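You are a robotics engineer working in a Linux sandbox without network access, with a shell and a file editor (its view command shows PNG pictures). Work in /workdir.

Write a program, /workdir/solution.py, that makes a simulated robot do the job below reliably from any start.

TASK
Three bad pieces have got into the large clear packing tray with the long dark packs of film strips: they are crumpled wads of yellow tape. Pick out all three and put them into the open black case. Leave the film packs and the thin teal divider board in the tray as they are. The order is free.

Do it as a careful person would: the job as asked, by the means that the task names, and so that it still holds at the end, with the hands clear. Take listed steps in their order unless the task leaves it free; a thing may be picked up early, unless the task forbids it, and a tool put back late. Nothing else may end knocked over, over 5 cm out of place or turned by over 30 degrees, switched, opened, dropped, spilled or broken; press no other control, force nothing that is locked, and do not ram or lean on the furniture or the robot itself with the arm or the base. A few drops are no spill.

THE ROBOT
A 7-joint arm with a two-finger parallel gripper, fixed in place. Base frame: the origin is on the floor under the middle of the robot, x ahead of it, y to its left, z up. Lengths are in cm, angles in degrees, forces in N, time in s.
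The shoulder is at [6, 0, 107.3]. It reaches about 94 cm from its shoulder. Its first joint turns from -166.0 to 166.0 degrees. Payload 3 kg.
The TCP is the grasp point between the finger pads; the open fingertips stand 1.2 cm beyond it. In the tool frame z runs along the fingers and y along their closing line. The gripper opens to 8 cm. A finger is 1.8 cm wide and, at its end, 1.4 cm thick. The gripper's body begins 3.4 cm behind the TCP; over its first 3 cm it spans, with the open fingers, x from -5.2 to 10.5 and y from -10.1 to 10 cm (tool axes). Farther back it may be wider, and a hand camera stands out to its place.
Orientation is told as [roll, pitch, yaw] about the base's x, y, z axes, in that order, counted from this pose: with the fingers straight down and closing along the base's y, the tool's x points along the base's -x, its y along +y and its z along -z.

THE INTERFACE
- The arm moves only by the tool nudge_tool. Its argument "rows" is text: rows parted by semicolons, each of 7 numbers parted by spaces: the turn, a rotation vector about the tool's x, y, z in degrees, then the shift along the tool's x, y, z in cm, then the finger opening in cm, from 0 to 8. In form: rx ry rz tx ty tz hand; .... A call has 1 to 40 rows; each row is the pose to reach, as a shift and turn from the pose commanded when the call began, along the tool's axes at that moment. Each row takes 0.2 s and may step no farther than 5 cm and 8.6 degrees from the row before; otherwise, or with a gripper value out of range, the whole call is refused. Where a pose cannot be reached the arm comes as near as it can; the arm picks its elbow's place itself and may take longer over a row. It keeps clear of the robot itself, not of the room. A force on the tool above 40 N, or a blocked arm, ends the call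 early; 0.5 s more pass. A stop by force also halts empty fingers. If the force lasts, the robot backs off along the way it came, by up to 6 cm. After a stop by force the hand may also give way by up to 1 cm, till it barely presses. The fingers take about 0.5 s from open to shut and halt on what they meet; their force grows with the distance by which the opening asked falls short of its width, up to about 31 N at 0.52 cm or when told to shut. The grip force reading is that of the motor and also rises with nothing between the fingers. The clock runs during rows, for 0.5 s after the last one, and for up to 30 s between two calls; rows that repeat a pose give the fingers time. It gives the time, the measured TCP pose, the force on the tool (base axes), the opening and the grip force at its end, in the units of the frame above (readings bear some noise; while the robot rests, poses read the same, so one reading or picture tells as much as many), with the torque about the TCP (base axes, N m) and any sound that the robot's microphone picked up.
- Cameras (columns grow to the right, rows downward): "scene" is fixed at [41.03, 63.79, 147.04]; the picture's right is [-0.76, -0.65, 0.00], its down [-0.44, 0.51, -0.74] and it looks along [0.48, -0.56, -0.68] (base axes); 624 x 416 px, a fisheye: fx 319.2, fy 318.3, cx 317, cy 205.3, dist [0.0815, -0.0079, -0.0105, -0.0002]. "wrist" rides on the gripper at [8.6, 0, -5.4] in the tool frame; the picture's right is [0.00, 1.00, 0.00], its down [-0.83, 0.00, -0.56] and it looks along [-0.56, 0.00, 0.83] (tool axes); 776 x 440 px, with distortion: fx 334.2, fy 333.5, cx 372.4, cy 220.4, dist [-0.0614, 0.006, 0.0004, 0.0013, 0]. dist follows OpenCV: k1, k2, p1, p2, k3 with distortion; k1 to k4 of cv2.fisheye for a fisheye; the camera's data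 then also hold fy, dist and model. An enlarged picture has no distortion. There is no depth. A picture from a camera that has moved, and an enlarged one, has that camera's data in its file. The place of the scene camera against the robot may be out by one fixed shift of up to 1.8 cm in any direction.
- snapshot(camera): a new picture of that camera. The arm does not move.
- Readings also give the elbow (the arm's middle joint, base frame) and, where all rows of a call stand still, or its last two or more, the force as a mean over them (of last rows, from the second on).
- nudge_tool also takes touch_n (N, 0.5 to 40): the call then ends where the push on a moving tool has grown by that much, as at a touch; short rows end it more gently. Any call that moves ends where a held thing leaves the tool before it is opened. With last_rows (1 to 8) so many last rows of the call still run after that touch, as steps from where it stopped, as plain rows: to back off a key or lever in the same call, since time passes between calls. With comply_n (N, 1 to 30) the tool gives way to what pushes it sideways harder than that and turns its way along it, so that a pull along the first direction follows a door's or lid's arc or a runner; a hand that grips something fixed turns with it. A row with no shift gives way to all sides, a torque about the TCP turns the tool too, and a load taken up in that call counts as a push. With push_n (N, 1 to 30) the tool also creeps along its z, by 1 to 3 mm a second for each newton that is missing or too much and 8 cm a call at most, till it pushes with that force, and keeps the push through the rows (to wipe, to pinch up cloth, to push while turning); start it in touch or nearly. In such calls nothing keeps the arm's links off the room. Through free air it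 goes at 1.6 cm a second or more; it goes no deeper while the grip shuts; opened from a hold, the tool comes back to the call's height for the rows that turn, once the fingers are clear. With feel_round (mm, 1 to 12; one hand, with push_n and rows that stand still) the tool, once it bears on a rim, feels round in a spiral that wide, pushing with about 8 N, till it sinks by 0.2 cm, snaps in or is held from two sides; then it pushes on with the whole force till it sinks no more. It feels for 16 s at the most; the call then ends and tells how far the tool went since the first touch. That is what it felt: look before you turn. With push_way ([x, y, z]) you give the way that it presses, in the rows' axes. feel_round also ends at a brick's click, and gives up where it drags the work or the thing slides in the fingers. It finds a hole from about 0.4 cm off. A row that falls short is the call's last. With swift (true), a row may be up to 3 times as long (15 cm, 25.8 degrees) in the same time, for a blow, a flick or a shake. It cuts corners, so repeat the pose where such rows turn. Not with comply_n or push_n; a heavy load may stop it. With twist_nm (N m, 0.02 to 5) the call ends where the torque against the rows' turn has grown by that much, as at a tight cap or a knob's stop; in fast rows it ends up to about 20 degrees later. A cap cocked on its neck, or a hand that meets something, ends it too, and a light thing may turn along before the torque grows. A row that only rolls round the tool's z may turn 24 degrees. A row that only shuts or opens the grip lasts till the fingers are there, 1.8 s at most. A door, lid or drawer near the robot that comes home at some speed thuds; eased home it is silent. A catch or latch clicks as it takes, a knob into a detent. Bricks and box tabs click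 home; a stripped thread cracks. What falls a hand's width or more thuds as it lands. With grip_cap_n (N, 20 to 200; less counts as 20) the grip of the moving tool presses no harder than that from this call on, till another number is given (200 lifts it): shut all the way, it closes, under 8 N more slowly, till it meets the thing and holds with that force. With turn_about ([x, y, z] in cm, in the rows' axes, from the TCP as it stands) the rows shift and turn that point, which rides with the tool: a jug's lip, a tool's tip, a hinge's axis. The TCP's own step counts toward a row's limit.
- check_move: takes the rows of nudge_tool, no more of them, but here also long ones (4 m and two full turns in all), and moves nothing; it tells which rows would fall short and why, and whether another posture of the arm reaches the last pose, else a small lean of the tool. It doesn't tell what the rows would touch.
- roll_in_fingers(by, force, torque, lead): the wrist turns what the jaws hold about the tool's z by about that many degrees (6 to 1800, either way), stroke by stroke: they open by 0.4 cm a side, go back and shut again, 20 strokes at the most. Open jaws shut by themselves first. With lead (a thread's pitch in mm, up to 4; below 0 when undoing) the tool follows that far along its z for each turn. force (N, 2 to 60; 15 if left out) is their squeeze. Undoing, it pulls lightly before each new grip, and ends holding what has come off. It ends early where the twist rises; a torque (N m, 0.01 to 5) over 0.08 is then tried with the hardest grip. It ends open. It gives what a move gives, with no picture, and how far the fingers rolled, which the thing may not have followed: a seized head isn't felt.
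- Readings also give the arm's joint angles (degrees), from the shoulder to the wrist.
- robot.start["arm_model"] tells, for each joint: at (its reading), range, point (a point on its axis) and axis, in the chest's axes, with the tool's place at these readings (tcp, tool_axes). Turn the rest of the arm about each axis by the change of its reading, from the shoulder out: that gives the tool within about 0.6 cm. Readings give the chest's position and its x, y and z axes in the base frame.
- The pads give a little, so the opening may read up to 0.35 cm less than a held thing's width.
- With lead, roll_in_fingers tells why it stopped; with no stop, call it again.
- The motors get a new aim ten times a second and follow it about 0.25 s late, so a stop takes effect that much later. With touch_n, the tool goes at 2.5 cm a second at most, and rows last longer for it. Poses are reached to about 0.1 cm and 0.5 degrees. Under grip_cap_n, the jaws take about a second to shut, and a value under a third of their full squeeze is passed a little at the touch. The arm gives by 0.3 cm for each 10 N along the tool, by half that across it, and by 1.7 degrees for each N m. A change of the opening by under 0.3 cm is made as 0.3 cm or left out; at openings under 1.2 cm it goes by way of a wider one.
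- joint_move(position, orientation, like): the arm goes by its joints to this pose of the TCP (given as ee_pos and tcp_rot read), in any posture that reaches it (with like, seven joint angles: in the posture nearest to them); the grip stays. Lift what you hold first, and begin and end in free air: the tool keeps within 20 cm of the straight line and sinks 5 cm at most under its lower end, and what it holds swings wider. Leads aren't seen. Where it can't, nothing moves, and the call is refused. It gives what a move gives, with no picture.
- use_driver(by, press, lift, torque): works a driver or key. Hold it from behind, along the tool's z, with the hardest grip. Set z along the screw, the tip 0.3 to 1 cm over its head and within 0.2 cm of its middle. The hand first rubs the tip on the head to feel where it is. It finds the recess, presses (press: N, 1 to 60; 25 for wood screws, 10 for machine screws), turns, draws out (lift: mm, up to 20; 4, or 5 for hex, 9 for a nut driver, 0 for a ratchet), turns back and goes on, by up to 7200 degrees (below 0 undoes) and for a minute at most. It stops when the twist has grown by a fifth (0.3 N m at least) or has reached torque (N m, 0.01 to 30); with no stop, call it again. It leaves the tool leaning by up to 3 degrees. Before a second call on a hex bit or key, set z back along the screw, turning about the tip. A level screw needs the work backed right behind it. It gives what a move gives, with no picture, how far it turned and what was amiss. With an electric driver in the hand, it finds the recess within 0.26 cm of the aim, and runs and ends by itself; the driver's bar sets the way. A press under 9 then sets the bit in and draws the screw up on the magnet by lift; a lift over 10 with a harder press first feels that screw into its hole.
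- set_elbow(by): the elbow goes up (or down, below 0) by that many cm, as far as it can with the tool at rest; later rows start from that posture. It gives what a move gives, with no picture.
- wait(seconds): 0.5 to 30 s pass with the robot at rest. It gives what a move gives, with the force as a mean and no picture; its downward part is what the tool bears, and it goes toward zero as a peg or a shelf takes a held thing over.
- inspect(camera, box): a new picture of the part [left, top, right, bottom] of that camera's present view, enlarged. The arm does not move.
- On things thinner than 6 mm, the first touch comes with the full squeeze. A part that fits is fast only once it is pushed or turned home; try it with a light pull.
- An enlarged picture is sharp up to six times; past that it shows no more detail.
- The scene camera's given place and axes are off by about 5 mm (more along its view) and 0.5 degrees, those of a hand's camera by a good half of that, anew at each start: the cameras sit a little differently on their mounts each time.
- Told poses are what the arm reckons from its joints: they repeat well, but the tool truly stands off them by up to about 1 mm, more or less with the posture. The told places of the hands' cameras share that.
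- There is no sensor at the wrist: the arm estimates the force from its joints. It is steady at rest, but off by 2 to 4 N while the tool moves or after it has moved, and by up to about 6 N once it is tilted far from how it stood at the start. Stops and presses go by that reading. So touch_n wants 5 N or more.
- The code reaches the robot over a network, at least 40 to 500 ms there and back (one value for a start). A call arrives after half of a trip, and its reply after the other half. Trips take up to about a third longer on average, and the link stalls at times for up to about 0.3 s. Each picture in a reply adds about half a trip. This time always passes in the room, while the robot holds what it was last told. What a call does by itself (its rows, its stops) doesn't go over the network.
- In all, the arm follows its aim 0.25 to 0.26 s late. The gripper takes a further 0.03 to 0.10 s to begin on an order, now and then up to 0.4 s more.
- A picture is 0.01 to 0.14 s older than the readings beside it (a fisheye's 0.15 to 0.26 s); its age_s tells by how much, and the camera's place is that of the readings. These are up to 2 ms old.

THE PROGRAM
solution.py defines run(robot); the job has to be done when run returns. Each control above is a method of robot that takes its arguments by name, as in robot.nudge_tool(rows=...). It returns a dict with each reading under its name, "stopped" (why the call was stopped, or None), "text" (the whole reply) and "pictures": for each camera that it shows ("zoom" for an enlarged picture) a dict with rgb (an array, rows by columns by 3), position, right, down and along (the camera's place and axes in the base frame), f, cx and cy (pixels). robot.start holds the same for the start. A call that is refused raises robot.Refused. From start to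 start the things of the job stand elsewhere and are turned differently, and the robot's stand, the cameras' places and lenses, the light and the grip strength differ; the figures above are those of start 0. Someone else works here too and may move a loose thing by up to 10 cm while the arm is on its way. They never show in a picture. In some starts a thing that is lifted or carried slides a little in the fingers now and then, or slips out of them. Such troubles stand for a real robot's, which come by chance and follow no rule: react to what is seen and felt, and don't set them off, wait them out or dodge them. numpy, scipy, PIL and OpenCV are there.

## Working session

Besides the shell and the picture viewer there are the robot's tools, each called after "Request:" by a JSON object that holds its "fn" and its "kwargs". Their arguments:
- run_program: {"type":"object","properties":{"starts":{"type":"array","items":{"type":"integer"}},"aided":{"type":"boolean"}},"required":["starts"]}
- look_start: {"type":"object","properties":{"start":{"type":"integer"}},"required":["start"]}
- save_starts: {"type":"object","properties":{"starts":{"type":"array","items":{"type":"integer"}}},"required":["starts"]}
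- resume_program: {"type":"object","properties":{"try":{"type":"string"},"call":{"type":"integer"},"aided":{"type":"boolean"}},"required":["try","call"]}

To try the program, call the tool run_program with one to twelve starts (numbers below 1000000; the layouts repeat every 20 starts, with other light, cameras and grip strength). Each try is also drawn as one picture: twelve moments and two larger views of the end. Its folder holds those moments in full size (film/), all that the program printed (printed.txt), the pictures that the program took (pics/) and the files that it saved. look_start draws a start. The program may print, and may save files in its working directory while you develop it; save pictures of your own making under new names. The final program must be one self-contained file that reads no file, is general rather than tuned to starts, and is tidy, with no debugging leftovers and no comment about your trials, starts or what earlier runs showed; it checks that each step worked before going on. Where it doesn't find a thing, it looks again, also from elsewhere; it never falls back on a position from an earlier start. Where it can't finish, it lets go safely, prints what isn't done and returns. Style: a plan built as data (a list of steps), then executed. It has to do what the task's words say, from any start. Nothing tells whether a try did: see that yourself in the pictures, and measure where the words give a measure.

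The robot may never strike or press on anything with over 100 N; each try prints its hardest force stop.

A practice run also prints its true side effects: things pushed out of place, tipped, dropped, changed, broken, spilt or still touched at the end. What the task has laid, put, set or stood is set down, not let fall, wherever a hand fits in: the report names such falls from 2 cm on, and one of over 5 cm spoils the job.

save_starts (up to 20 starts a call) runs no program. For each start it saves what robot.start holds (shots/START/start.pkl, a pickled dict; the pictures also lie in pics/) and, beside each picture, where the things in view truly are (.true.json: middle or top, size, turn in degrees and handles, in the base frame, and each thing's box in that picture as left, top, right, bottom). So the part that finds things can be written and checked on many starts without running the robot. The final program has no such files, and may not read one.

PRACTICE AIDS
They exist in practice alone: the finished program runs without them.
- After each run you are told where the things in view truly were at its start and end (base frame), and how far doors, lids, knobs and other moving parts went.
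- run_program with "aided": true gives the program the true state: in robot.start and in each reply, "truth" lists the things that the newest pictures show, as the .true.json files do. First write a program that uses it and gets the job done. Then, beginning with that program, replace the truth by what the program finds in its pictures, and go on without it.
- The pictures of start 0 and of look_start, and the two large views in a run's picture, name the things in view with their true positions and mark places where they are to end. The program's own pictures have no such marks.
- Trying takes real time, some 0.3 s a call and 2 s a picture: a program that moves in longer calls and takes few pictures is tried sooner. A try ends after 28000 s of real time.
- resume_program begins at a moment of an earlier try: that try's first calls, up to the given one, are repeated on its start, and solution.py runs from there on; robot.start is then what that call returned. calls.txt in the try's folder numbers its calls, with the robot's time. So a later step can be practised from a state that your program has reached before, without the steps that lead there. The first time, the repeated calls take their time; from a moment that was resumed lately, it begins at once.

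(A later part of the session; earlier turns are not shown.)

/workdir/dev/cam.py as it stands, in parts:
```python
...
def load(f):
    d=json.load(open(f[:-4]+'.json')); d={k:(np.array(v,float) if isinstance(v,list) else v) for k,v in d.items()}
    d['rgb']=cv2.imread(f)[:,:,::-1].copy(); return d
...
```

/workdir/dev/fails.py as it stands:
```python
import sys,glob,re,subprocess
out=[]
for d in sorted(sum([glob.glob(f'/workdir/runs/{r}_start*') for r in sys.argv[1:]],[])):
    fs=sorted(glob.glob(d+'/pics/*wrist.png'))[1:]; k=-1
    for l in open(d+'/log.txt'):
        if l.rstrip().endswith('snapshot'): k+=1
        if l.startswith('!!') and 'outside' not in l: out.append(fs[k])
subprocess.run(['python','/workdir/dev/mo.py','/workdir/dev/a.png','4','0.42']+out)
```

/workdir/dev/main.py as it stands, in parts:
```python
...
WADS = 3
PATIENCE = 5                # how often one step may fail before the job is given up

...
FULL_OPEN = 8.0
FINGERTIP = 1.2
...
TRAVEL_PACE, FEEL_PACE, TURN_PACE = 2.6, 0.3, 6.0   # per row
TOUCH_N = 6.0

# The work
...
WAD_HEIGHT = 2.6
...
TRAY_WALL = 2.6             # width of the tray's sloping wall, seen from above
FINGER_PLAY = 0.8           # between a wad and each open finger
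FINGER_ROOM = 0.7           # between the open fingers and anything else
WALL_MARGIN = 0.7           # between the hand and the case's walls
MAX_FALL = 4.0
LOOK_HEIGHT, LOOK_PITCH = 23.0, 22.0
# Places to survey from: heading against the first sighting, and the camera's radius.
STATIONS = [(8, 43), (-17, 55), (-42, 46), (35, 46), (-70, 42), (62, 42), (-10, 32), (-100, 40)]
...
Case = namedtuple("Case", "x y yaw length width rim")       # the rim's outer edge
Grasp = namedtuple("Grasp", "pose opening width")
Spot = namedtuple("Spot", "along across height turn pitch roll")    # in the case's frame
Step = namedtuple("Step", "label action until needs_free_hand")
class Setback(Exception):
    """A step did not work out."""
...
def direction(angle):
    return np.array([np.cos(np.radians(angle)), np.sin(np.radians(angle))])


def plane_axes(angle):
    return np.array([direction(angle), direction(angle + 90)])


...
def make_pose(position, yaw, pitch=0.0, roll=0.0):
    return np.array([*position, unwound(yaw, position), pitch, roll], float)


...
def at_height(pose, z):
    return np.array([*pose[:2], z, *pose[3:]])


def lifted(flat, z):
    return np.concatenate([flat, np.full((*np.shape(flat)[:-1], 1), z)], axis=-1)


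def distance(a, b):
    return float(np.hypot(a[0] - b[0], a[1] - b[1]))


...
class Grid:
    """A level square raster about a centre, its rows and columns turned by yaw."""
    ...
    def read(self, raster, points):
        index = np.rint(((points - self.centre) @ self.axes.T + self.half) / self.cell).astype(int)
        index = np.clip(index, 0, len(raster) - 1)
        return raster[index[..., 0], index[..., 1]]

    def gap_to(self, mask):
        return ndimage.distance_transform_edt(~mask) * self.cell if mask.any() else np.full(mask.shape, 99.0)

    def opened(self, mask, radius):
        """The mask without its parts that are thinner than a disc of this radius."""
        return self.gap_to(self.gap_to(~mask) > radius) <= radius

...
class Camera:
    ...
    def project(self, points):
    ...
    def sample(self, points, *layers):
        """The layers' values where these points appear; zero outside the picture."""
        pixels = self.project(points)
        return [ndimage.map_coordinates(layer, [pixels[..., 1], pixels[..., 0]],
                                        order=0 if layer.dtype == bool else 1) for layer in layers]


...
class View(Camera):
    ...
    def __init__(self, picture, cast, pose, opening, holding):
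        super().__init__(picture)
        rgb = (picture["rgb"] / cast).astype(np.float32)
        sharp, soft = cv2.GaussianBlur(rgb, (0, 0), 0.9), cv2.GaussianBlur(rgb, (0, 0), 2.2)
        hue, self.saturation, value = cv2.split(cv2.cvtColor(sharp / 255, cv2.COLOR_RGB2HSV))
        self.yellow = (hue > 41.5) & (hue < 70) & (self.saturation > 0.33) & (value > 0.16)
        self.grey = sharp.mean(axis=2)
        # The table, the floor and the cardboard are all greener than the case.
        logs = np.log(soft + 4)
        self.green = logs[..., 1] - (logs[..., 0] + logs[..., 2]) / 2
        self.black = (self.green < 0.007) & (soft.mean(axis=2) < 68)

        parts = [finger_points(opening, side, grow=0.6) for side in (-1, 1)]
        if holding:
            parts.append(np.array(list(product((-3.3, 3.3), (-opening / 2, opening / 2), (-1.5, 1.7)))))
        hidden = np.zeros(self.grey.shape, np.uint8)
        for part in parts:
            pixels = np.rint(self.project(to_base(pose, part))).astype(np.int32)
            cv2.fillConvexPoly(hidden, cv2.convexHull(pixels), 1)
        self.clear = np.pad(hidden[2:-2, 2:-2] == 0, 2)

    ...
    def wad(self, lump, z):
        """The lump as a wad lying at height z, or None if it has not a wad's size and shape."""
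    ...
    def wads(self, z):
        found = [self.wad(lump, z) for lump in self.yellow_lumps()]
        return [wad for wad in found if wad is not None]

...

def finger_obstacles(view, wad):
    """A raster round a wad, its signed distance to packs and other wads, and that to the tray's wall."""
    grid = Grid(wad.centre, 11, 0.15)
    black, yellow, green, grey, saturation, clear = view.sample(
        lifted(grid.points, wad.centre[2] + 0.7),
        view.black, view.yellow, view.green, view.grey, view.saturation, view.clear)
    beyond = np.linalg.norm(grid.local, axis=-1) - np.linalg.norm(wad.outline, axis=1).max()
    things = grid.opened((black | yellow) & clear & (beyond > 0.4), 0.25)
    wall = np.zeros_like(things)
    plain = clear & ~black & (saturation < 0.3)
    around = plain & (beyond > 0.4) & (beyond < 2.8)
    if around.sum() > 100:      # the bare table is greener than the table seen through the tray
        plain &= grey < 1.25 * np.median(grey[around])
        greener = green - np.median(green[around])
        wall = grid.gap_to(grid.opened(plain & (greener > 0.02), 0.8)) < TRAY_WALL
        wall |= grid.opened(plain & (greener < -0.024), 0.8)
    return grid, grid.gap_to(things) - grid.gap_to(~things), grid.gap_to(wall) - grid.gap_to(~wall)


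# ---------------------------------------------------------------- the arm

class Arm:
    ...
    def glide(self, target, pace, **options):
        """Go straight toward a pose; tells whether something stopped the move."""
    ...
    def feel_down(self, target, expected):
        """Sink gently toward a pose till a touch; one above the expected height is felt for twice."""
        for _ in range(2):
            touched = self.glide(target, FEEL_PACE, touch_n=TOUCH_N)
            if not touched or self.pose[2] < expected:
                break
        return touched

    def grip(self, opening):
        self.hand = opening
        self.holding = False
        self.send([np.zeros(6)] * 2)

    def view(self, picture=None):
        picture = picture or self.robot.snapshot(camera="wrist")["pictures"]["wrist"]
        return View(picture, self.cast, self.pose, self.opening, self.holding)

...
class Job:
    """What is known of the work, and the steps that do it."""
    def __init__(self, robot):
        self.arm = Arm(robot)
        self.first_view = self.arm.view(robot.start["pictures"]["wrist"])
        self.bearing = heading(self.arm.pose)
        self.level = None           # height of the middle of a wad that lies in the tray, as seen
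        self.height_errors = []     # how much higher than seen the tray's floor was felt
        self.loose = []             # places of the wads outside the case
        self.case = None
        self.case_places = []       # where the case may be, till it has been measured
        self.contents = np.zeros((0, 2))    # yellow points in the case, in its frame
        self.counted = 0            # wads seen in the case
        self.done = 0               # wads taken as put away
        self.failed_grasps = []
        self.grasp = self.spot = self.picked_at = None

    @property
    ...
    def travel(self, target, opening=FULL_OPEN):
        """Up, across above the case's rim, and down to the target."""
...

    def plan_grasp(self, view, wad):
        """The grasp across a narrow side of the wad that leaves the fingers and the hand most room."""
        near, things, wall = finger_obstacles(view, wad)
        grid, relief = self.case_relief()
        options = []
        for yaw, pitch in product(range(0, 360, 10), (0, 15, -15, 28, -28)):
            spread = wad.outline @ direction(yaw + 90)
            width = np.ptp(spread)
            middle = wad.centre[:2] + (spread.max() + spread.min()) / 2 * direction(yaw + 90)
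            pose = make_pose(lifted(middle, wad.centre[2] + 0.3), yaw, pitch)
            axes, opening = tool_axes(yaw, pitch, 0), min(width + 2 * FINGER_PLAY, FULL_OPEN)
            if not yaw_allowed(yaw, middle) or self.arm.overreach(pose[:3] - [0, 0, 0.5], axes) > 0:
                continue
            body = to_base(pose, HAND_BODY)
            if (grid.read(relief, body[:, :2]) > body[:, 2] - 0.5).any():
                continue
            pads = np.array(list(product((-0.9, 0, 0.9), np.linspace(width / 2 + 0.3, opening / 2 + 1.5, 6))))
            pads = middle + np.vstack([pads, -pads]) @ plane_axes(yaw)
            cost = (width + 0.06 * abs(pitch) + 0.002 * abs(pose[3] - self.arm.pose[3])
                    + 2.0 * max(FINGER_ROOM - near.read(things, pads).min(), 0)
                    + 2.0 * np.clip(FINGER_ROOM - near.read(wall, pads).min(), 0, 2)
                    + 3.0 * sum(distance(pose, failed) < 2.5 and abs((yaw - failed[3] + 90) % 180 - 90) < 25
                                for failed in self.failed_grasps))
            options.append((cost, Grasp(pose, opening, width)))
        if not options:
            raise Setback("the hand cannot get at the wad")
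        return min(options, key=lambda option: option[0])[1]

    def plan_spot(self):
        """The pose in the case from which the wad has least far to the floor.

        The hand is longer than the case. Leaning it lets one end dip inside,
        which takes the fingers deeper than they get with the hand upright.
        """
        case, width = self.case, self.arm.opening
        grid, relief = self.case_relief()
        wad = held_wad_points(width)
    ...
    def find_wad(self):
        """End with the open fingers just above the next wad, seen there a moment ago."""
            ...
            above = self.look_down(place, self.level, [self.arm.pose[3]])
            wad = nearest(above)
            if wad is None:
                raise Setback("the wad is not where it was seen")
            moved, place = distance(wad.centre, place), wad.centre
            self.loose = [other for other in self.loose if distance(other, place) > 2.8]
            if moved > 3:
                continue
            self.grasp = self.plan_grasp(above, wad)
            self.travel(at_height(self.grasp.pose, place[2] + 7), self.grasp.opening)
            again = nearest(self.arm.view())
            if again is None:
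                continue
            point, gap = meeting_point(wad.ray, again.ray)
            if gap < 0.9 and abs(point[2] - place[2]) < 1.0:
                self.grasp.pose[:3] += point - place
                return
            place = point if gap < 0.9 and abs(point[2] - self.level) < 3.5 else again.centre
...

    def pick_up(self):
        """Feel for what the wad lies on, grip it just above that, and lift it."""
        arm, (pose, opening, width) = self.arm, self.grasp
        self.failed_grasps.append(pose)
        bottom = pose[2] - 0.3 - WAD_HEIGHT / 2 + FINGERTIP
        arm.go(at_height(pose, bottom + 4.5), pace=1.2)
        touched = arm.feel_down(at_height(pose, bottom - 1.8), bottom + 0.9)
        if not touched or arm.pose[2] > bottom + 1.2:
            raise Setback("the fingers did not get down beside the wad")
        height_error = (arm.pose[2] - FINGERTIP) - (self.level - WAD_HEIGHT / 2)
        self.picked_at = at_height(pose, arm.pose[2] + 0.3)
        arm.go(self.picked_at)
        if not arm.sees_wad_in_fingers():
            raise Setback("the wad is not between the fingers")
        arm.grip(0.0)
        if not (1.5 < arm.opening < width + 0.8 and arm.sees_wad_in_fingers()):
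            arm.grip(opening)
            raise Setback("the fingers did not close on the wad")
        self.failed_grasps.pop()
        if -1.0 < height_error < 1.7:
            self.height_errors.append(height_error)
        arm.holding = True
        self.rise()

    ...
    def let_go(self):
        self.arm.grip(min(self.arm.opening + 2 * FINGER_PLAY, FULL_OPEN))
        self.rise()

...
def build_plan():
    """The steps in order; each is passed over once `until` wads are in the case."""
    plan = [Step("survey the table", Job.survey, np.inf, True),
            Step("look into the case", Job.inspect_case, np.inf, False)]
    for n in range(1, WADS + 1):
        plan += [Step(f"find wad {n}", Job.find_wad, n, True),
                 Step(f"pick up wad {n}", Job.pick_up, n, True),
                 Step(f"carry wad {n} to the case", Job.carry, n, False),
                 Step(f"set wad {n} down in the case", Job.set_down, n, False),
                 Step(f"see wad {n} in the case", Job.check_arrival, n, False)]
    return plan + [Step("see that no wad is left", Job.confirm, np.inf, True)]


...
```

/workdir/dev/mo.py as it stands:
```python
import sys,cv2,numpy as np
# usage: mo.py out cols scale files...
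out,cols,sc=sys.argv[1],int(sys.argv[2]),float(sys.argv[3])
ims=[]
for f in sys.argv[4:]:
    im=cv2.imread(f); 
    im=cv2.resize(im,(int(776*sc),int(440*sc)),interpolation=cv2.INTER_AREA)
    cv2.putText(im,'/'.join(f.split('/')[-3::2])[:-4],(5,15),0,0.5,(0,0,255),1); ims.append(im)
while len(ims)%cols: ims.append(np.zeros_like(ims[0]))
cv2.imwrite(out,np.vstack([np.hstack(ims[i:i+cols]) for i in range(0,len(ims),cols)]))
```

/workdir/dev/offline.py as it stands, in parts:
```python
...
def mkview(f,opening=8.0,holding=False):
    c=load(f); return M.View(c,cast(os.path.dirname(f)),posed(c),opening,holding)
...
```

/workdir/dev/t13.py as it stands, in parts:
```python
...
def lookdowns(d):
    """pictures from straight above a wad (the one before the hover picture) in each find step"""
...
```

View /workdir/dev/a.png

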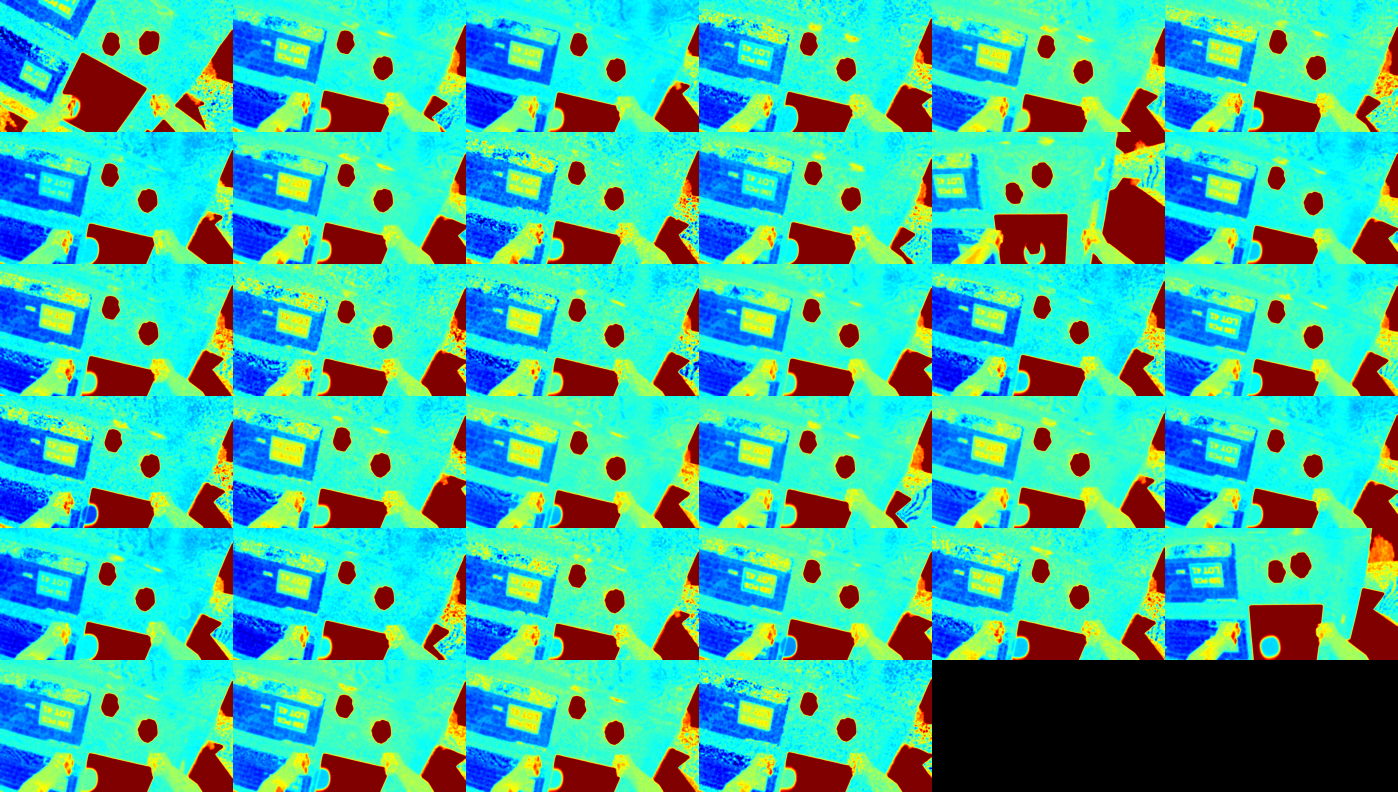

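```bash
cd /workdir/dev; cp main.py main_v3.py; python - <<'E'
s=open('main.py').read()
def rep(a,b):
    global s
    assert s.count(a)==1,(s.count(a),a)
    s=s.replace(a,b)
rep('''PATIENCE = 5   ''','''PATIENCE = 7   ''')
rep('''TOUCH_N = 6.0
''','''TOUCH_N, DRAG_N = 6.0, 5.0
''')
rep('''FINGER_PLAY = 0.8           # between a wad and each open finger
''','''FINGER_PLAY = 0.8           # between a wad and each open finger, where room is short
WIDE_PLAY = 1.3             # the same, where it is not
''')
rep('''MAX_FALL = 4.0
''','''MAX_FALL = 4.0
DRAG_LENGTH = 4.5           # how far a wedged wad is drawn into the open
''')
rep('''        self.black = (self.green < 0.007) & (soft.mean(axis=2) < 68)
''','''        self.black = (self.green < 0.007) & (soft.mean(axis=2) < 68)
        # The packs' grey tops are more violet than the table and the tray.
        self.violet = 0.3 * (logs[..., 2] - logs[..., 0]) - self.green
''')
a=s.index('def finger_obstacles'); b=s.index('# ---------------------------------------------------------------- the arm')
s=s[:a]+'''def surroundings(view, wad):
    """Round a wad, the signed distance to packs, the case and other wads, and that to the tray's wall."""
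    grid = Grid(wad.centre, 11, 0.15)
    black, yellow, green, violet, grey, saturation, clear = view.sample(
        lifted(grid.points, wad.centre[2] + 0.7),
        view.black, view.yellow, view.green, view.violet, view.grey, view.saturation, view.clear)
    normals = direction(np.arange(0, 360, 15))
    beyond = (grid.local @ normals - (wad.outline @ normals).max(axis=0)).max(axis=-1)
    clear &= beyond > 0.4
    things = grid.opened((black | yellow) & clear, 0.25)
    wall = np.zeros_like(things)
    plain = clear & ~black & (saturation < 0.3)
    around = plain & (beyond < 3.2)
    if around.sum() > 100:
        things |= grid.opened(plain & (violet > np.percentile(violet[around], 40) + 0.016), 0.7)
        # The bare table is greener than the table seen through the tray.
        plain &= grey < 1.25 * np.median(grey[around])
        greener = green - np.median(green[around])
        wall = grid.gap_to(grid.opened(plain & (greener > 0.02), 0.8)) < TRAY_WALL
        wall |= grid.opened(plain & (greener < -0.024), 0.8)
    return Surroundings(grid, *(grid.gap_to(mask) - grid.gap_to(~mask) for mask in (things, wall)))


'''+s[b:]
rep('''Grasp = namedtuple("Grasp", "pose opening width")
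''','''Surroundings = namedtuple("Surroundings", "grid things wall")
Grasp = namedtuple("Grasp", "pose opening width")
''')
rep('''    def plan_grasp(self, view, wad):''','''    def plan_grasp(self, wad):''')
rep('''        near, things, wall = finger_obstacles(view, wad)
''','''        near, things, wall = self.around
''')
rep('''        for yaw, pitch in product(range(0, 360, 10), (0, 15, -15, 28, -28)):''','''        for yaw, pitch, play in product(range(0, 360, 10), (0, 15, -15, 28, -28), (WIDE_PLAY, FINGER_PLAY)):''')
rep('''min(width + 2 * FINGER_PLAY, FULL_OPEN)
            if not''','''min(width + 2 * play, FULL_OPEN)
            if not''')
rep('''            cost = (width + 0.06 * abs(pitch)''','''            cost = (width - 0.8 * play + 0.06 * abs(pitch)''')
rep('''            self.grasp = self.plan_grasp(above, wad)
''','''            self.around = surroundings(above, wad)
            self.grasp = self.plan_grasp(wad)
''')
rep('''        self.grasp = self.spot = self.picked_at = None
''','''        self.drags = []             # where a wad was dragged from, and which way
        self.around = self.grasp = self.spot = self.picked_at = None
''')
rep('''    def plan_spot(self):''','''    def plan_drag(self):
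        """The way from the wad that leads to most room, and has not been tried from there."""
        near, things, wall = self.around
        room = np.minimum(np.minimum(things, wall), DRAG_LENGTH)
        tried = [way for start, way in self.drags if distance(start, near.centre) < 1.5]

        def promise(way):
            path = near.centre + np.outer(np.linspace(1, DRAG_LENGTH, 6), way)
            return near.read(room, path).mean() - sum(way @ other > 0.85 for other in tried)

        return max(map(direction, range(0, 360, 10)), key=promise)

    def plan_spot(self):''')
rep('''    def pick_up(self):''','''    def free_wad(self):
        """Where the fingers have twice found no room, draw the wad into the open by its top."""
        arm, pose = self.arm, self.grasp.pose
        if sum(distance(pose, failed) < 1.5 for failed in self.failed_grasps) < 2:
            return
        way = self.plan_drag()
        self.drags.append((pose, way))
        top = pose[2] - 0.3 + WAD_HEIGHT / 2 + FINGERTIP
        arm.grip(0.0)
        if arm.feel_down(at_height(pose, top - 1.8), top + 1.0):
            arm.glide(arm.pose + [*DRAG_LENGTH * way, 0, 0, 0, 0], FEEL_PACE, push_n=DRAG_N)
        self.loose = [lifted(pose[:2] + DRAG_LENGTH / 2 * way, self.level)]
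        self.find_wad()

    def pick_up(self):''')
rep('''                 Step(f"pick up wad {n}"''','''                 Step(f"free wad {n} if it is wedged", Job.free_wad, n, True),
                 Step(f"pick up wad {n}"''')
open('main.py','w').write(s)
E
cat > t12.py <<'E'
from t13 import *
def overlay(f,lv,sc=2):
    v=mkview(f); ws=v.wads(lv); w=min(ws,key=lambda w:M.distance(w.centre,v.eye))
    S=M.surroundings(v,w); grid,things,wall=S
    class J: around=S; drags=[]
    way=M.Job.plan_drag(J)
    uv=cv2.resize(v.project(M.lifted(grid.points,lv+.7)).astype(np.float32),None,fx=sc,fy=sc)
    im=cv2.remap(load(f)['rgb'][:,:,::-1].copy(),uv[...,0],uv[...,1],1)
    things,wall=[cv2.resize(x,None,fx=sc,fy=sc) for x in (things,wall)]
    im[abs(things)<.08]=(0,0,255); im[abs(wall)<.08]=(255,0,0)
    c=len(im)//2; cv2.arrowedLine(im,(c,c),(int(c+way[1]*4.5/.15*sc),int(c+way[0]*4.5/.15*sc)),(0,255,0),1)
    return im
def tile(ims,n):
    while len(ims)%n: ims.append(0*ims[0])
    cv2.imwrite('/workdir/dev/a.png',np.vstack([np.hstack(ims[i:i+n]) for i in range(0,len(ims),n)]))
if __name__=='__main__':
    ims=[]
    for d in sorted(glob.glob('/workdir/runs/012_start*')):
        L=lookdowns(d)
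        ims.append(overlay(*L[0],1.6)); ims.append(overlay(*L[-1 if '132' in d else -2],1.6))
    tile(ims,6)
E
python t12.py
```

```text
(no output)
```

View /workdir/dev/a.png

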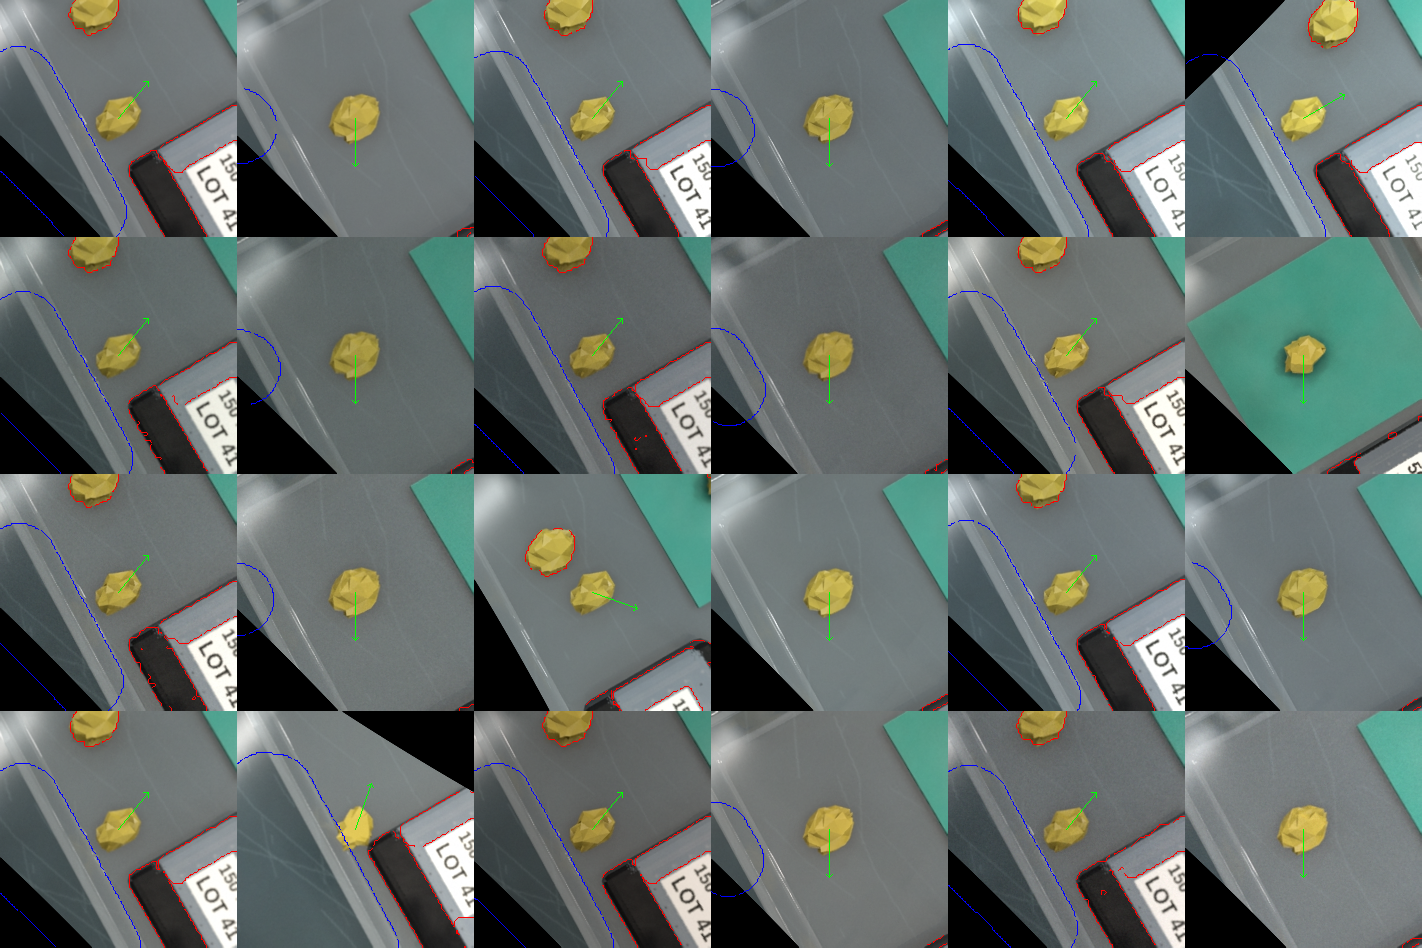

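```bash
cd /workdir/dev; sed -i 's/        self.loose = \[lifted(pose\[:2\] + DRAG_LENGTH \/ 2 \* way, self.level)\]/        self.loose.append(lifted(pose[:2] + DRAG_LENGTH \/ 2 * way, self.level))/' main.py; grep -n "DRAG_LENGTH / 2" main.py
grep -A12 "== find wad 1" ../runs/012_start132/log.txt | grep level | head -1 | cut -c1-300
cat > shim2.py <<'E'

# ---- development: put each wad somewhere awkward once
_carry, _survey = Job.carry, Job.survey
AWK = [(2.3, -1.2, 4.5), (9, -2.6, 5.5), (11, 4, 5.5), (12, -7.2, 4.5), (-6, -2.0, 4.5), (2.3, 4, 4.5), (3, 11, 5.5), (-18.0, -0.5, 5.5), (9, 11, 5.5), None, None, None]
def survey(self):
    _survey(self)
    if not hasattr(self, "w1"):
        self.w1 = min(self.loose, key=lambda p: distance(p, self.case_places[0]))
        self.rng = np.random.default_rng(int(self.first_view.grey.sum()) % 100000)
        self.dropped = set()
def carry(self):
    if self.done not in self.dropped:
        self.dropped.add(self.done)
        a = AWK[self.rng.integers(len(AWK))]
        pose = self.arm.pose
        if a is None:
            f = self.rng.uniform(0.3, 0.68)
            pose[:2] += f * (np.array(self.case[:2]) - pose[:2]); self.travel(pose)
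        else:
            pose[:2] = self.w1[:2] + np.array(a[:2]) @ plane_axes(29); pose[2] = self.floor + a[2] + 0.5
            pose = make_pose(pose[:3], 30 if a[1] < -5 else pose[3])
            self.travel(pose)
        print("TEST drop", a, pose[:2].round(1))
        self.let_go()
        raise Setback("test")
    _carry(self)
Job.carry, Job.survey = carry, survey
E
cat main.py shim2.py shim.py > ../solution.py
```

```text
829:        self.loose.append(lifted(pose[:2] + DRAG_LENGTH / 2 * way, self.level))
   level 75.46 case [84.31, 14.84, 45.0, 19.03, 14.18, 81.29] loose [[51.19, 33.7, 75.46], [44.1, 50.68, 75.46]] counted 0 spot None grasp ([61.46, 36.06, 76.05, 120.0, 0.0, 0.0], 3.49)
```

Request:
{"fn": "run_program", "kwargs": {"starts": [0,1,2,3,4,5,6,7], "aided": true}}

```text
start 0: the program ran to its end; ended at 243 s after 148 calls; force stops 0; side effects: none; picture: runs/013_start0/film.png
truly, at the start (base frame, cm): wad of used tape middle [47.4, 37.4, 76.2], turned -45.0 degrees; storage case middle [80.6, 18.4, 78.3], turned 45.0 degrees; wad of used tape middle [40.4, 54.3, 76.3], turned -45.0 degrees; wad of used tape middle [58.0, 39.6, 76.1], turned -45.0 degrees
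truly, at the end (base frame, cm): wad of used tape middle [85.2, 19.4, 76.2], turned -53.0 degrees; storage case middle [80.7, 18.4, 78.3], turned 45.0 degrees; wad of used tape middle [78.6, 14.0, 76.0], turned -54.0 degrees; wad of used tape middle [80.8, 22.0, 76.6], turned 21.0 degrees; divider board middle [40.1, 56.0, 75.0], turned -59.0 degrees
TEST drop None [70.  28.1]
carry wad 1 to the case: test
TEST drop (3, 11, 5.5) [55.2 50.7]
carry wad 2 to the case: test
pick up wad 2: the wad is not between the fingers
TEST drop (-6, -2.0, 4.5) [53.6 35. ]
carry wad 3 to the case: test
Done: 3 wads are in the case.

start 1: the program ran to its end; ended at 630 s after 368 calls; force stops 0; side effects: none; picture: runs/013_start1/film.png
truly, at the start (base frame, cm): wad of used tape middle [47.4, 30.4, 76.2], turned -45.0 degrees; storage case middle [77.1, 11.6, 78.3], turned -134.0 degrees; wad of used tape middle [40.4, 47.3, 76.3], turned -45.0 degrees; wad of used tape middle [58.0, 32.6, 76.1], turned -45.0 degrees
truly, at the end (base frame, cm): wad of used tape middle [75.3, 6.7, 76.2], turned -53.0 degrees; storage case middle [77.1, 11.6, 78.3], turned -134.0 degrees; wad of used tape middle [76.5, 15.3, 76.3], turned -67.0 degrees; wad of used tape middle [82.0, 12.9, 76.1], turned -26.0 degrees; divider board middle [40.1, 49.1, 75.0], turned -59.0 degrees
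TEST drop (2.3, -1.2, 4.5) [60.7 32.6]
carry wad 1 to the case: test
TEST drop (-18.0, -0.5, 5.5) [42.6 23.4]
carry wad 2 to the case: test
pick up wad 3: the fingers did not get down beside the wad
pick up wad 3: the fingers did not get down beside the wad
TEST drop (9, 11, 5.5) [60.6 46.6]
carry wad 3 to the case: test
carry wad 3 to the case: the wad slipped out of the fingers
find wad 3: the wad's place stays uncertain
find wad 3: the wad's place stays uncertain
find wad 3: the wad's place stays uncertain
find wad 3: the wad's place stays uncertain
find wad 3: the wad's place stays uncertain
Done: 3 wads are in the case.

start 2: the program ran to its end; ended at 235 s after 144 calls; force stops 0; side effects: none; picture: runs/013_start2/film.png
truly, at the start (base frame, cm): wad of used tape middle [47.4, 23.3, 76.2], turned -45.0 degrees; storage case middle [80.6, 4.2, 78.3], turned 45.0 degrees; wad of used tape middle [40.4, 40.2, 76.3], turned -45.0 degrees; wad of used tape middle [58.0, 25.5, 76.1], turned -45.0 degrees
truly, at the end (base frame, cm): wad of used tape middle [79.4, -0.5, 76.2], turned -38.0 degrees; storage case middle [80.6, 4.3, 78.3], turned 45.0 degrees; wad of used tape middle [85.2, 5.1, 76.0], turned -33.0 degrees; divider board middle [40.1, 41.9, 75.0], turned -60.0 degrees
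TEST drop (2.3, 4, 4.5) [58.2 30.4]
carry wad 1 to the case: test
TEST drop None [63.5 19.6]
carry wad 2 to the case: test
TEST drop (2.3, 4, 4.5) [58.2 30.4]
carry wad 3 to the case: test
set wad 3 down in the case: the wad slipped out of the fingers
Done: 3 wads are in the case.

start 3: the program ran to its end; ended at 225 s after 138 calls; force stops 0; side effects: none; picture: runs/013_start3/film.png
truly, at the start (base frame, cm): wad of used tape middle [43.8, 33.9, 76.2], turned -45.0 degrees; storage case middle [77.1, 14.9, 78.3], turned 45.0 degrees; wad of used tape middle [36.8, 50.8, 76.3], turned -45.0 degrees; wad of used tape middle [54.5, 36.1, 76.1], turned -45.0 degrees; divider board middle [36.5, 52.5, 75.0], turned -59.0 degrees
truly, at the end (base frame, cm): wad of used tape middle [76.1, 10.4, 76.2], turned -41.0 degrees; storage case middle [77.1, 14.9, 78.3], turned 45.0 degrees; wad of used tape middle [81.8, 15.9, 76.0], turned -36.0 degrees; divider board middle [36.5, 52.5, 75.0], turned -60.0 degrees
TEST drop (9, 11, 5.5) [56.7 50. ]
carry wad 1 to the case: test
TEST drop None [52.6 36.8]
carry wad 2 to the case: test
TEST drop (3, 11, 5.5) [51.4 47.1]
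carry wad 3 to the case: test
Done: 3 wads are in the case.

start 4: the program ran to its end; ended at 350 s after 200 calls; force stops 0; side effects: none; picture: runs/013_start4/film.png
truly, at the start (base frame, cm): wad of used tape middle [50.9, 33.9, 76.2], turned -45.0 degrees; storage case middle [84.1, 14.8, 78.3], turned 45.0 degrees; wad of used tape middle [43.9, 50.8, 76.3], turned -45.0 degrees; wad of used tape middle [61.5, 36.1, 76.1], turned -45.0 degrees
truly, at the end (base frame, cm): wad of used tape middle [85.7, 19.9, 76.2], turned 134.0 degrees; storage case middle [84.1, 14.8, 78.3], turned 45.0 degrees; wad of used tape middle [89.2, 16.5, 75.9], turned -149.0 degrees; wad of used tape middle [79.4, 14.7, 76.1], turned -45.0 degrees; divider board middle [44.2, 50.6, 75.0], turned -58.0 degrees
TEST drop None [73.1 24.9]
carry wad 1 to the case: test
TEST drop (3, 11, 5.5) [59.2 47. ]
carry wad 2 to the case: test
TEST drop (12, -7.2, 4.5) [75.9 35.5]
carry wad 3 to the case: test
pick up wad 3: the wad slipped out of the fingers
pick up wad 3: the fingers did not get down beside the wad
pick up wad 3: the fingers did not get down beside the wad
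Done: 3 wads are in the case.

start 5: the program ran to its end; ended at 236 s after 132 calls; force stops 0; side effects: none; picture: runs/013_start5/film.png
truly, at the start (base frame, cm): wad of used tape middle [47.4, 30.4, 76.2], turned -45.0 degrees; storage case middle [80.6, 11.3, 78.3], turned 45.0 degrees; wad of used tape middle [40.4, 47.3, 76.3], turned -45.0 degrees; wad of used tape middle [58.0, 32.6, 76.1], turned -45.0 degrees
truly, at the end (base frame, cm): wad of used tape middle [78.9, 6.4, 76.2], turned -58.0 degrees; storage case middle [80.6, 11.4, 78.3], turned 45.0 degrees; wad of used tape middle [81.7, 17.2, 75.9], turned 140.0 degrees; wad of used tape middle [85.2, 12.4, 76.1], turned -34.0 degrees; divider board middle [40.1, 49.0, 75.0], turned -59.0 degrees
TEST drop None [65.9 25.1]
carry wad 1 to the case: test
TEST drop (2.3, 4, 4.5) [57.9 37.2]
carry wad 2 to the case: test
TEST drop (3, 11, 5.5) [55.1 43.6]
carry wad 3 to the case: test
Done: 3 wads are in the case.

start 6: the program ran to its end; ended at 258 s after 144 calls; force stops 0; side effects: none; picture: runs/013_start6/film.png
truly, at the start (base frame, cm): wad of used tape middle [47.4, 23.3, 76.2], turned -45.0 degrees; storage case middle [80.6, 4.2, 78.3], turned 45.0 degrees; wad of used tape middle [40.4, 40.2, 76.3], turned -45.0 degrees; wad of used tape middle [58.0, 25.5, 76.1], turned -45.0 degrees
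truly, at the end (base frame, cm): wad of used tape middle [78.7, -1.0, 76.2], turned -46.0 degrees; storage case middle [80.6, 4.2, 78.3], turned 45.0 degrees; wad of used tape middle [81.3, 8.7, 76.3], turned -48.0 degrees; wad of used tape middle [85.4, 6.5, 76.1], turned -12.0 degrees; divider board middle [40.1, 41.9, 75.0], turned -59.0 degrees
TEST drop (11, 4, 5.5) [65.9 34. ]
carry wad 1 to the case: test
TEST drop None [61.7 21.5]
carry wad 2 to the case: test
TEST drop (11, 4, 5.5) [65.9 34. ]
carry wad 3 to the case: test
Done: 3 wads are in the case.

start 7: the program ran to its end; ended at 292 s after 177 calls; force stops 0; side effects: none; picture: runs/013_start7/film.png
truly, at the start (base frame, cm): wad of used tape middle [43.8, 33.9, 76.2], turned -45.0 degrees; storage case middle [77.1, 14.9, 78.3], turned 45.0 degrees; wad of used tape middle [36.8, 50.8, 76.3], turned -45.0 degrees; wad of used tape middle [54.5, 36.1, 76.1], turned -45.0 degrees; divider board middle [36.5, 52.5, 75.0], turned -59.0 degrees
truly, at the end (base frame, cm): wad of used tape middle [75.9, 10.1, 76.2], turned -51.0 degrees; storage case middle [77.1, 14.9, 78.3], turned 45.0 degrees; wad of used tape middle [82.0, 16.5, 76.0], turned -30.0 degrees; wad of used tape middle [78.6, 19.6, 76.1], turned -24.0 degrees; divider board middle [36.5, 52.5, 75.0], turned -59.0 degrees
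TEST drop None [64.7 26.4]
carry wad 1 to the case: test
TEST drop (11, 4, 5.5) [61.9 45. ]
carry wad 2 to the case: test
TEST drop (2.3, -1.2, 4.5) [56.8 36.3]
carry wad 3 to the case: test
pick up wad 3: the fingers did not get down beside the wad
pick up wad 3: the fingers did not get down beside the wad
Done: 3 wads are in the case.
```

```bash
cd /workdir/dev; grep -n "slipped\|uncertain" ../runs/013_start1/log.txt; awk '/slipped/{f=1} f' ../runs/013_start1/log.txt | grep -v snapshot | head -40 | cut -c1-170; echo; grep -B8 -A3 slipped ../runs/013_start2/log.txt | cut -c1-220; echo; grep -B8 -A1 slipped ../runs/013_start4/log.txt | cut -c1-220; python fails.py 013
```

```text
261:!! Setback('the wad slipped out of the fingers')
301:!! Setback("the wad's place stays uncertain")
342:!! Setback("the wad's place stays uncertain")
383:!! Setback("the wad's place stays uncertain")
424:!! Setback("the wad's place stays uncertain")
465:!! Setback("the wad's place stays uncertain")
!! Setback('the wad slipped out of the fingers')
   level 76.34 case [77.21, 11.58, 46.01, 19.06, 14.12, 82.45] loose [] counted 2 spot [3.58, 3.16, 77.85, -90.0, 8.0, 14.0] grasp ([60.66, 46.63, 78.88, 210.0, 0.0, 0.0]
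== survey the table
   level 76.34 case [77.21, 11.58, 46.01, 19.06, 14.12, 82.45] loose [] counted 2 spot [3.58, 3.16, 77.85, -90.0, 8.0, 14.0] grasp ([60.66, 46.63, 78.88, 210.0, 0.0, 0.0]
== look into the case
165 t296 rows 12  [72.91, 15.74, 97.2] [-0.1, 21.9, 136.1] w 8.01 F [-0.5, -1.4, 0.9] 
   level 76.34 case [77.24, 11.59, 46.08, 19.06, 14.12, 82.45] loose [] counted 2 spot [3.58, 3.16, 77.85, -90.0, 8.0, 14.0] grasp ([60.66, 46.63, 78.88, 210.0, 0.0, 0.0]
== find wad 3
167 t301 rows 16  [41.16, 35.46, 113.71] [-0.5, 16.0, 44.8] w 8.01 F [0.5, -1.8, -0.3] 
169 t305 rows 14  [64.16, 49.45, 90.98] [0.3, 21.7, 123.5] w 8.01 F [-1.1, -0.4, 0.0] 
171 t308 rows 9  [65.02, 43.32, 87.39] [0.1, -0.2, 79.7] w 5.91 F [-0.9, -2.3, 0.2] 
172 t309 rows 3  [65.1, 43.24, 83.36] [-0.2, 0.1, 80.3] w 5.91 F [-1.6, -2.1, 0.2] 
174 t311 rows 3  [65.09, 43.2, 87.32] [-0.3, 0.1, 80.3] w 5.91 F [-0.7, -1.3, 0.0] 
175 t314 rows 9  [61.8, 48.3, 91.13] [0.1, 21.8, 123.8] w 8.01 F [0.1, -1.5, -0.4] 
177 t317 rows 9  [65.38, 43.42, 87.43] [-0.1, 0.1, 80.0] w 5.91 F [-0.8, -0.9, 0.1] 
178 t318 rows 3  [65.42, 43.49, 83.3] [0.0, 0.2, 79.9] w 5.91 F [0.3, -0.8, -0.1] 
180 t320 rows 3  [65.39, 43.44, 87.29] [0.0, 0.2, 79.9] w 5.91 F [0.8, -1.3, -0.3] 
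181 t322 rows 9  [62.1, 48.4, 91.13] [0.1, 21.8, 123.7] w 8.01 F [-0.1, -2.8, 0.1] 
183 t325 rows 9  [65.37, 43.54, 87.33] [-0.1, 0.1, 79.9] w 5.91 F [-1.2, -2.0, 0.2] 
184 t327 rows 3  [65.37, 43.44, 83.4] [-0.1, -0.3, 80.1] w 5.91 F [-0.3, -1.5, 0.9] 
186 t328 rows 3  [65.38, 43.45, 87.27] [-0.1, -0.3, 80.1] w 5.91 F [-0.6, -2.0, -0.8] 
187 t331 rows 9  [62.15, 48.36, 91.09] [0.1, 22.1, 123.4] w 8.01 F [0.3, -2.7, -0.3] 
189 t334 rows 9  [65.5, 43.44, 87.34] [-0.1, 0.0, 80.0] w 5.8 F [-1.0, -1.0, 0.6] 
190 t336 rows 3  [65.45, 43.45, 83.37] [0.2, -0.2, 80.2] w 5.8 F [0.1, -1.9, -0.6] 
192 t337 rows 3  [65.47, 43.42, 87.33] [0.3, -0.2, 80.2] w 5.8 F [-0.7, -1.2, -0.8] 
193 t340 rows 9  [62.18, 48.4, 91.08] [0.2, 22.1, 123.6] w 8.01 F [0.4, -1.5, 1.0] 
195 t343 rows 9  [65.36, 43.48, 87.39] [-0.1, 0.1, 80.0] w 5.8 F [-1.3, -0.1, -0.6] 
196 t344 rows 3  [65.37, 43.37, 83.38] [-0.3, -0.1, 80.2] w 5.8 F [0.3, -0.8, 0.3] 
!! Setback("the wad's place stays uncertain")
   level 76.34 case [77.24, 11.59, 46.08, 19.06, 14.12, 82.45] loose [] counted 2 spot [3.58, 3.16, 77.85, -90.0, 8.0, 14.0] grasp ([65.37, 43.42, 76.64, 80.0, 0.0, 0.0],
== survey the table
   level 76.34 case [77.24, 11.59, 46.08, 19.06, 14.12, 82.45] loose [] counted 2 spot [3.58, 3.16, 77.85, -90.0, 8.0, 14.0] grasp ([65.37, 43.42, 76.64, 80.0, 0.0, 0.0],
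== look into the case
198 t346 rows 3  [65.41, 43.37, 87.25] [-0.3, -0.1, 80.1] w 5.8 F [-1.3, -1.8, -1.3] 
199 t349 rows 12  [72.87, 15.68, 97.2] [0.2, 21.6, 136.1] w 8.01 F [-0.1, -1.7, 0.1] 
   level 76.34 case [77.25, 11.56, 46.01, 19.06, 14.12, 82.45] loose [] counted 2 spot [3.58, 3.16, 77.85, -90.0, 8.0, 14.0] grasp ([65.37, 43.42, 76.64, 80.0, 0.0, 0.0],
== find wad 3
201 t354 rows 16  [41.07, 35.39, 113.57] [-0.1, 15.8, 45.1] w 8.01 F [0.9, -1.6, -0.3] 
203 t358 rows 14  [64.25, 49.35, 91.09] [0.1, 21.9, 123.4] w 8.01 F [0.2, -1.0, -0.1] 
205 t361 rows 9  [65.16, 43.27, 87.41] [0.0, 0.1, 79.8] w 4.9 F [0.1, -1.7, 0.0] 

132 t204 rows 31  [76.35, 8.62, 96.29] [0.1, 21.6, 134.0] w 4.42 F [1.6, -1.2, 2.2] 
133 snapshot
134 t213 rows 31  [80.85, 9.1, 86.63] [13.7, 7.7, -44.4] w 4.14 F [1.2, -0.6, 1.8] 
135 snapshot
   level 75.67 case [80.5, 4.35, 44.94, 19.11, 14.22, 81.51] loose [] counted 2 spot [3.59, 3.21, 77.15, -90.0, 8.0, 14.0] grasp ([57.62, 30.29, 76.36, 30.0, 0.0, 0.0], 4.61)
== set wad 3 down in the case
136 t214 rows 2  [80.75, 9.16, 84.88] [14.0, 7.8, -45.2] w 4.14 F [-0.1, 0.4, 2.1] 
137 t218 rows 26 T [80.76, 9.21, 79.04] [14.4, 8.1, -45.1] w 0.0 F [1.0, -1.1, 2.9] stopped in row 20: the held thing left the tool; the commanded pose is
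!! Setback('the wad slipped out of the fingers')
   level 75.67 case [80.5, 4.35, 44.94, 19.11, 14.22, 81.51] loose [] counted 2 spot [3.59, 3.21, 77.15, -90.0, 8.0, 14.0] grasp ([57.62, 30.29, 76.36, 30.0, 0.0, 0.0], 4.61)
== survey the table
   level 75.67 case [80.5, 4.35, 44.94, 19.11, 14.22, 81.51] loose [] counted 2 spot [3.59, 3.21, 77.15, -90.0, 8.0, 14.0] grasp ([57.62, 30.29, 76.36, 30.0, 0.0, 0.0], 4.61)

124 t210 rows 2  [74.89, 35.65, 80.63] [0.1, 0.1, 30.2] w 5.77 F [-1.5, -0.7, 3.6] 
125 t213 rows 21 T [74.87, 35.75, 77.17] [0.2, 0.2, 30.2] w 5.84 F [-2.7, 0.3, 1.4] stopped in row 14: the force on the tool changed by as much as was ask
126 t214 rows 10 T [74.85, 35.78, 77.07] [0.2, 0.1, 30.1] w 5.84 F [0.1, 2.9, 0.6] stopped in row 3: the force on the tool changed by as much as was aske
127 t215 rows 1  [74.87, 35.75, 77.19] [-0.3, 0.0, 30.0] w 5.88 F [-3.3, 4.7, -1.7] 
128 snapshot
129 t221 rows 2  [74.96, 35.54, 77.24] [-0.6, 0.1, 29.7] w 3.88 F [-1.2, 1.9, -2.9] 
130 snapshot
131 t223 rows 7  [75.02, 35.46, 87.15] [-0.3, 0.1, 29.9] w 0.0 F [-0.2, -0.6, 1.2] 
!! Setback('the wad slipped out of the fingers')
   level 75.9 case [84.2, 15.05, 45.25, 19.0, 14.16, 82.02] loose [] counted 2 spot [-2.54, 3.18, 77.64, -90.0, 0.0, -8.0] grasp ([74.92, 35.67, 76.64, 30.0, 0.0, 0.0], 3.18)
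```

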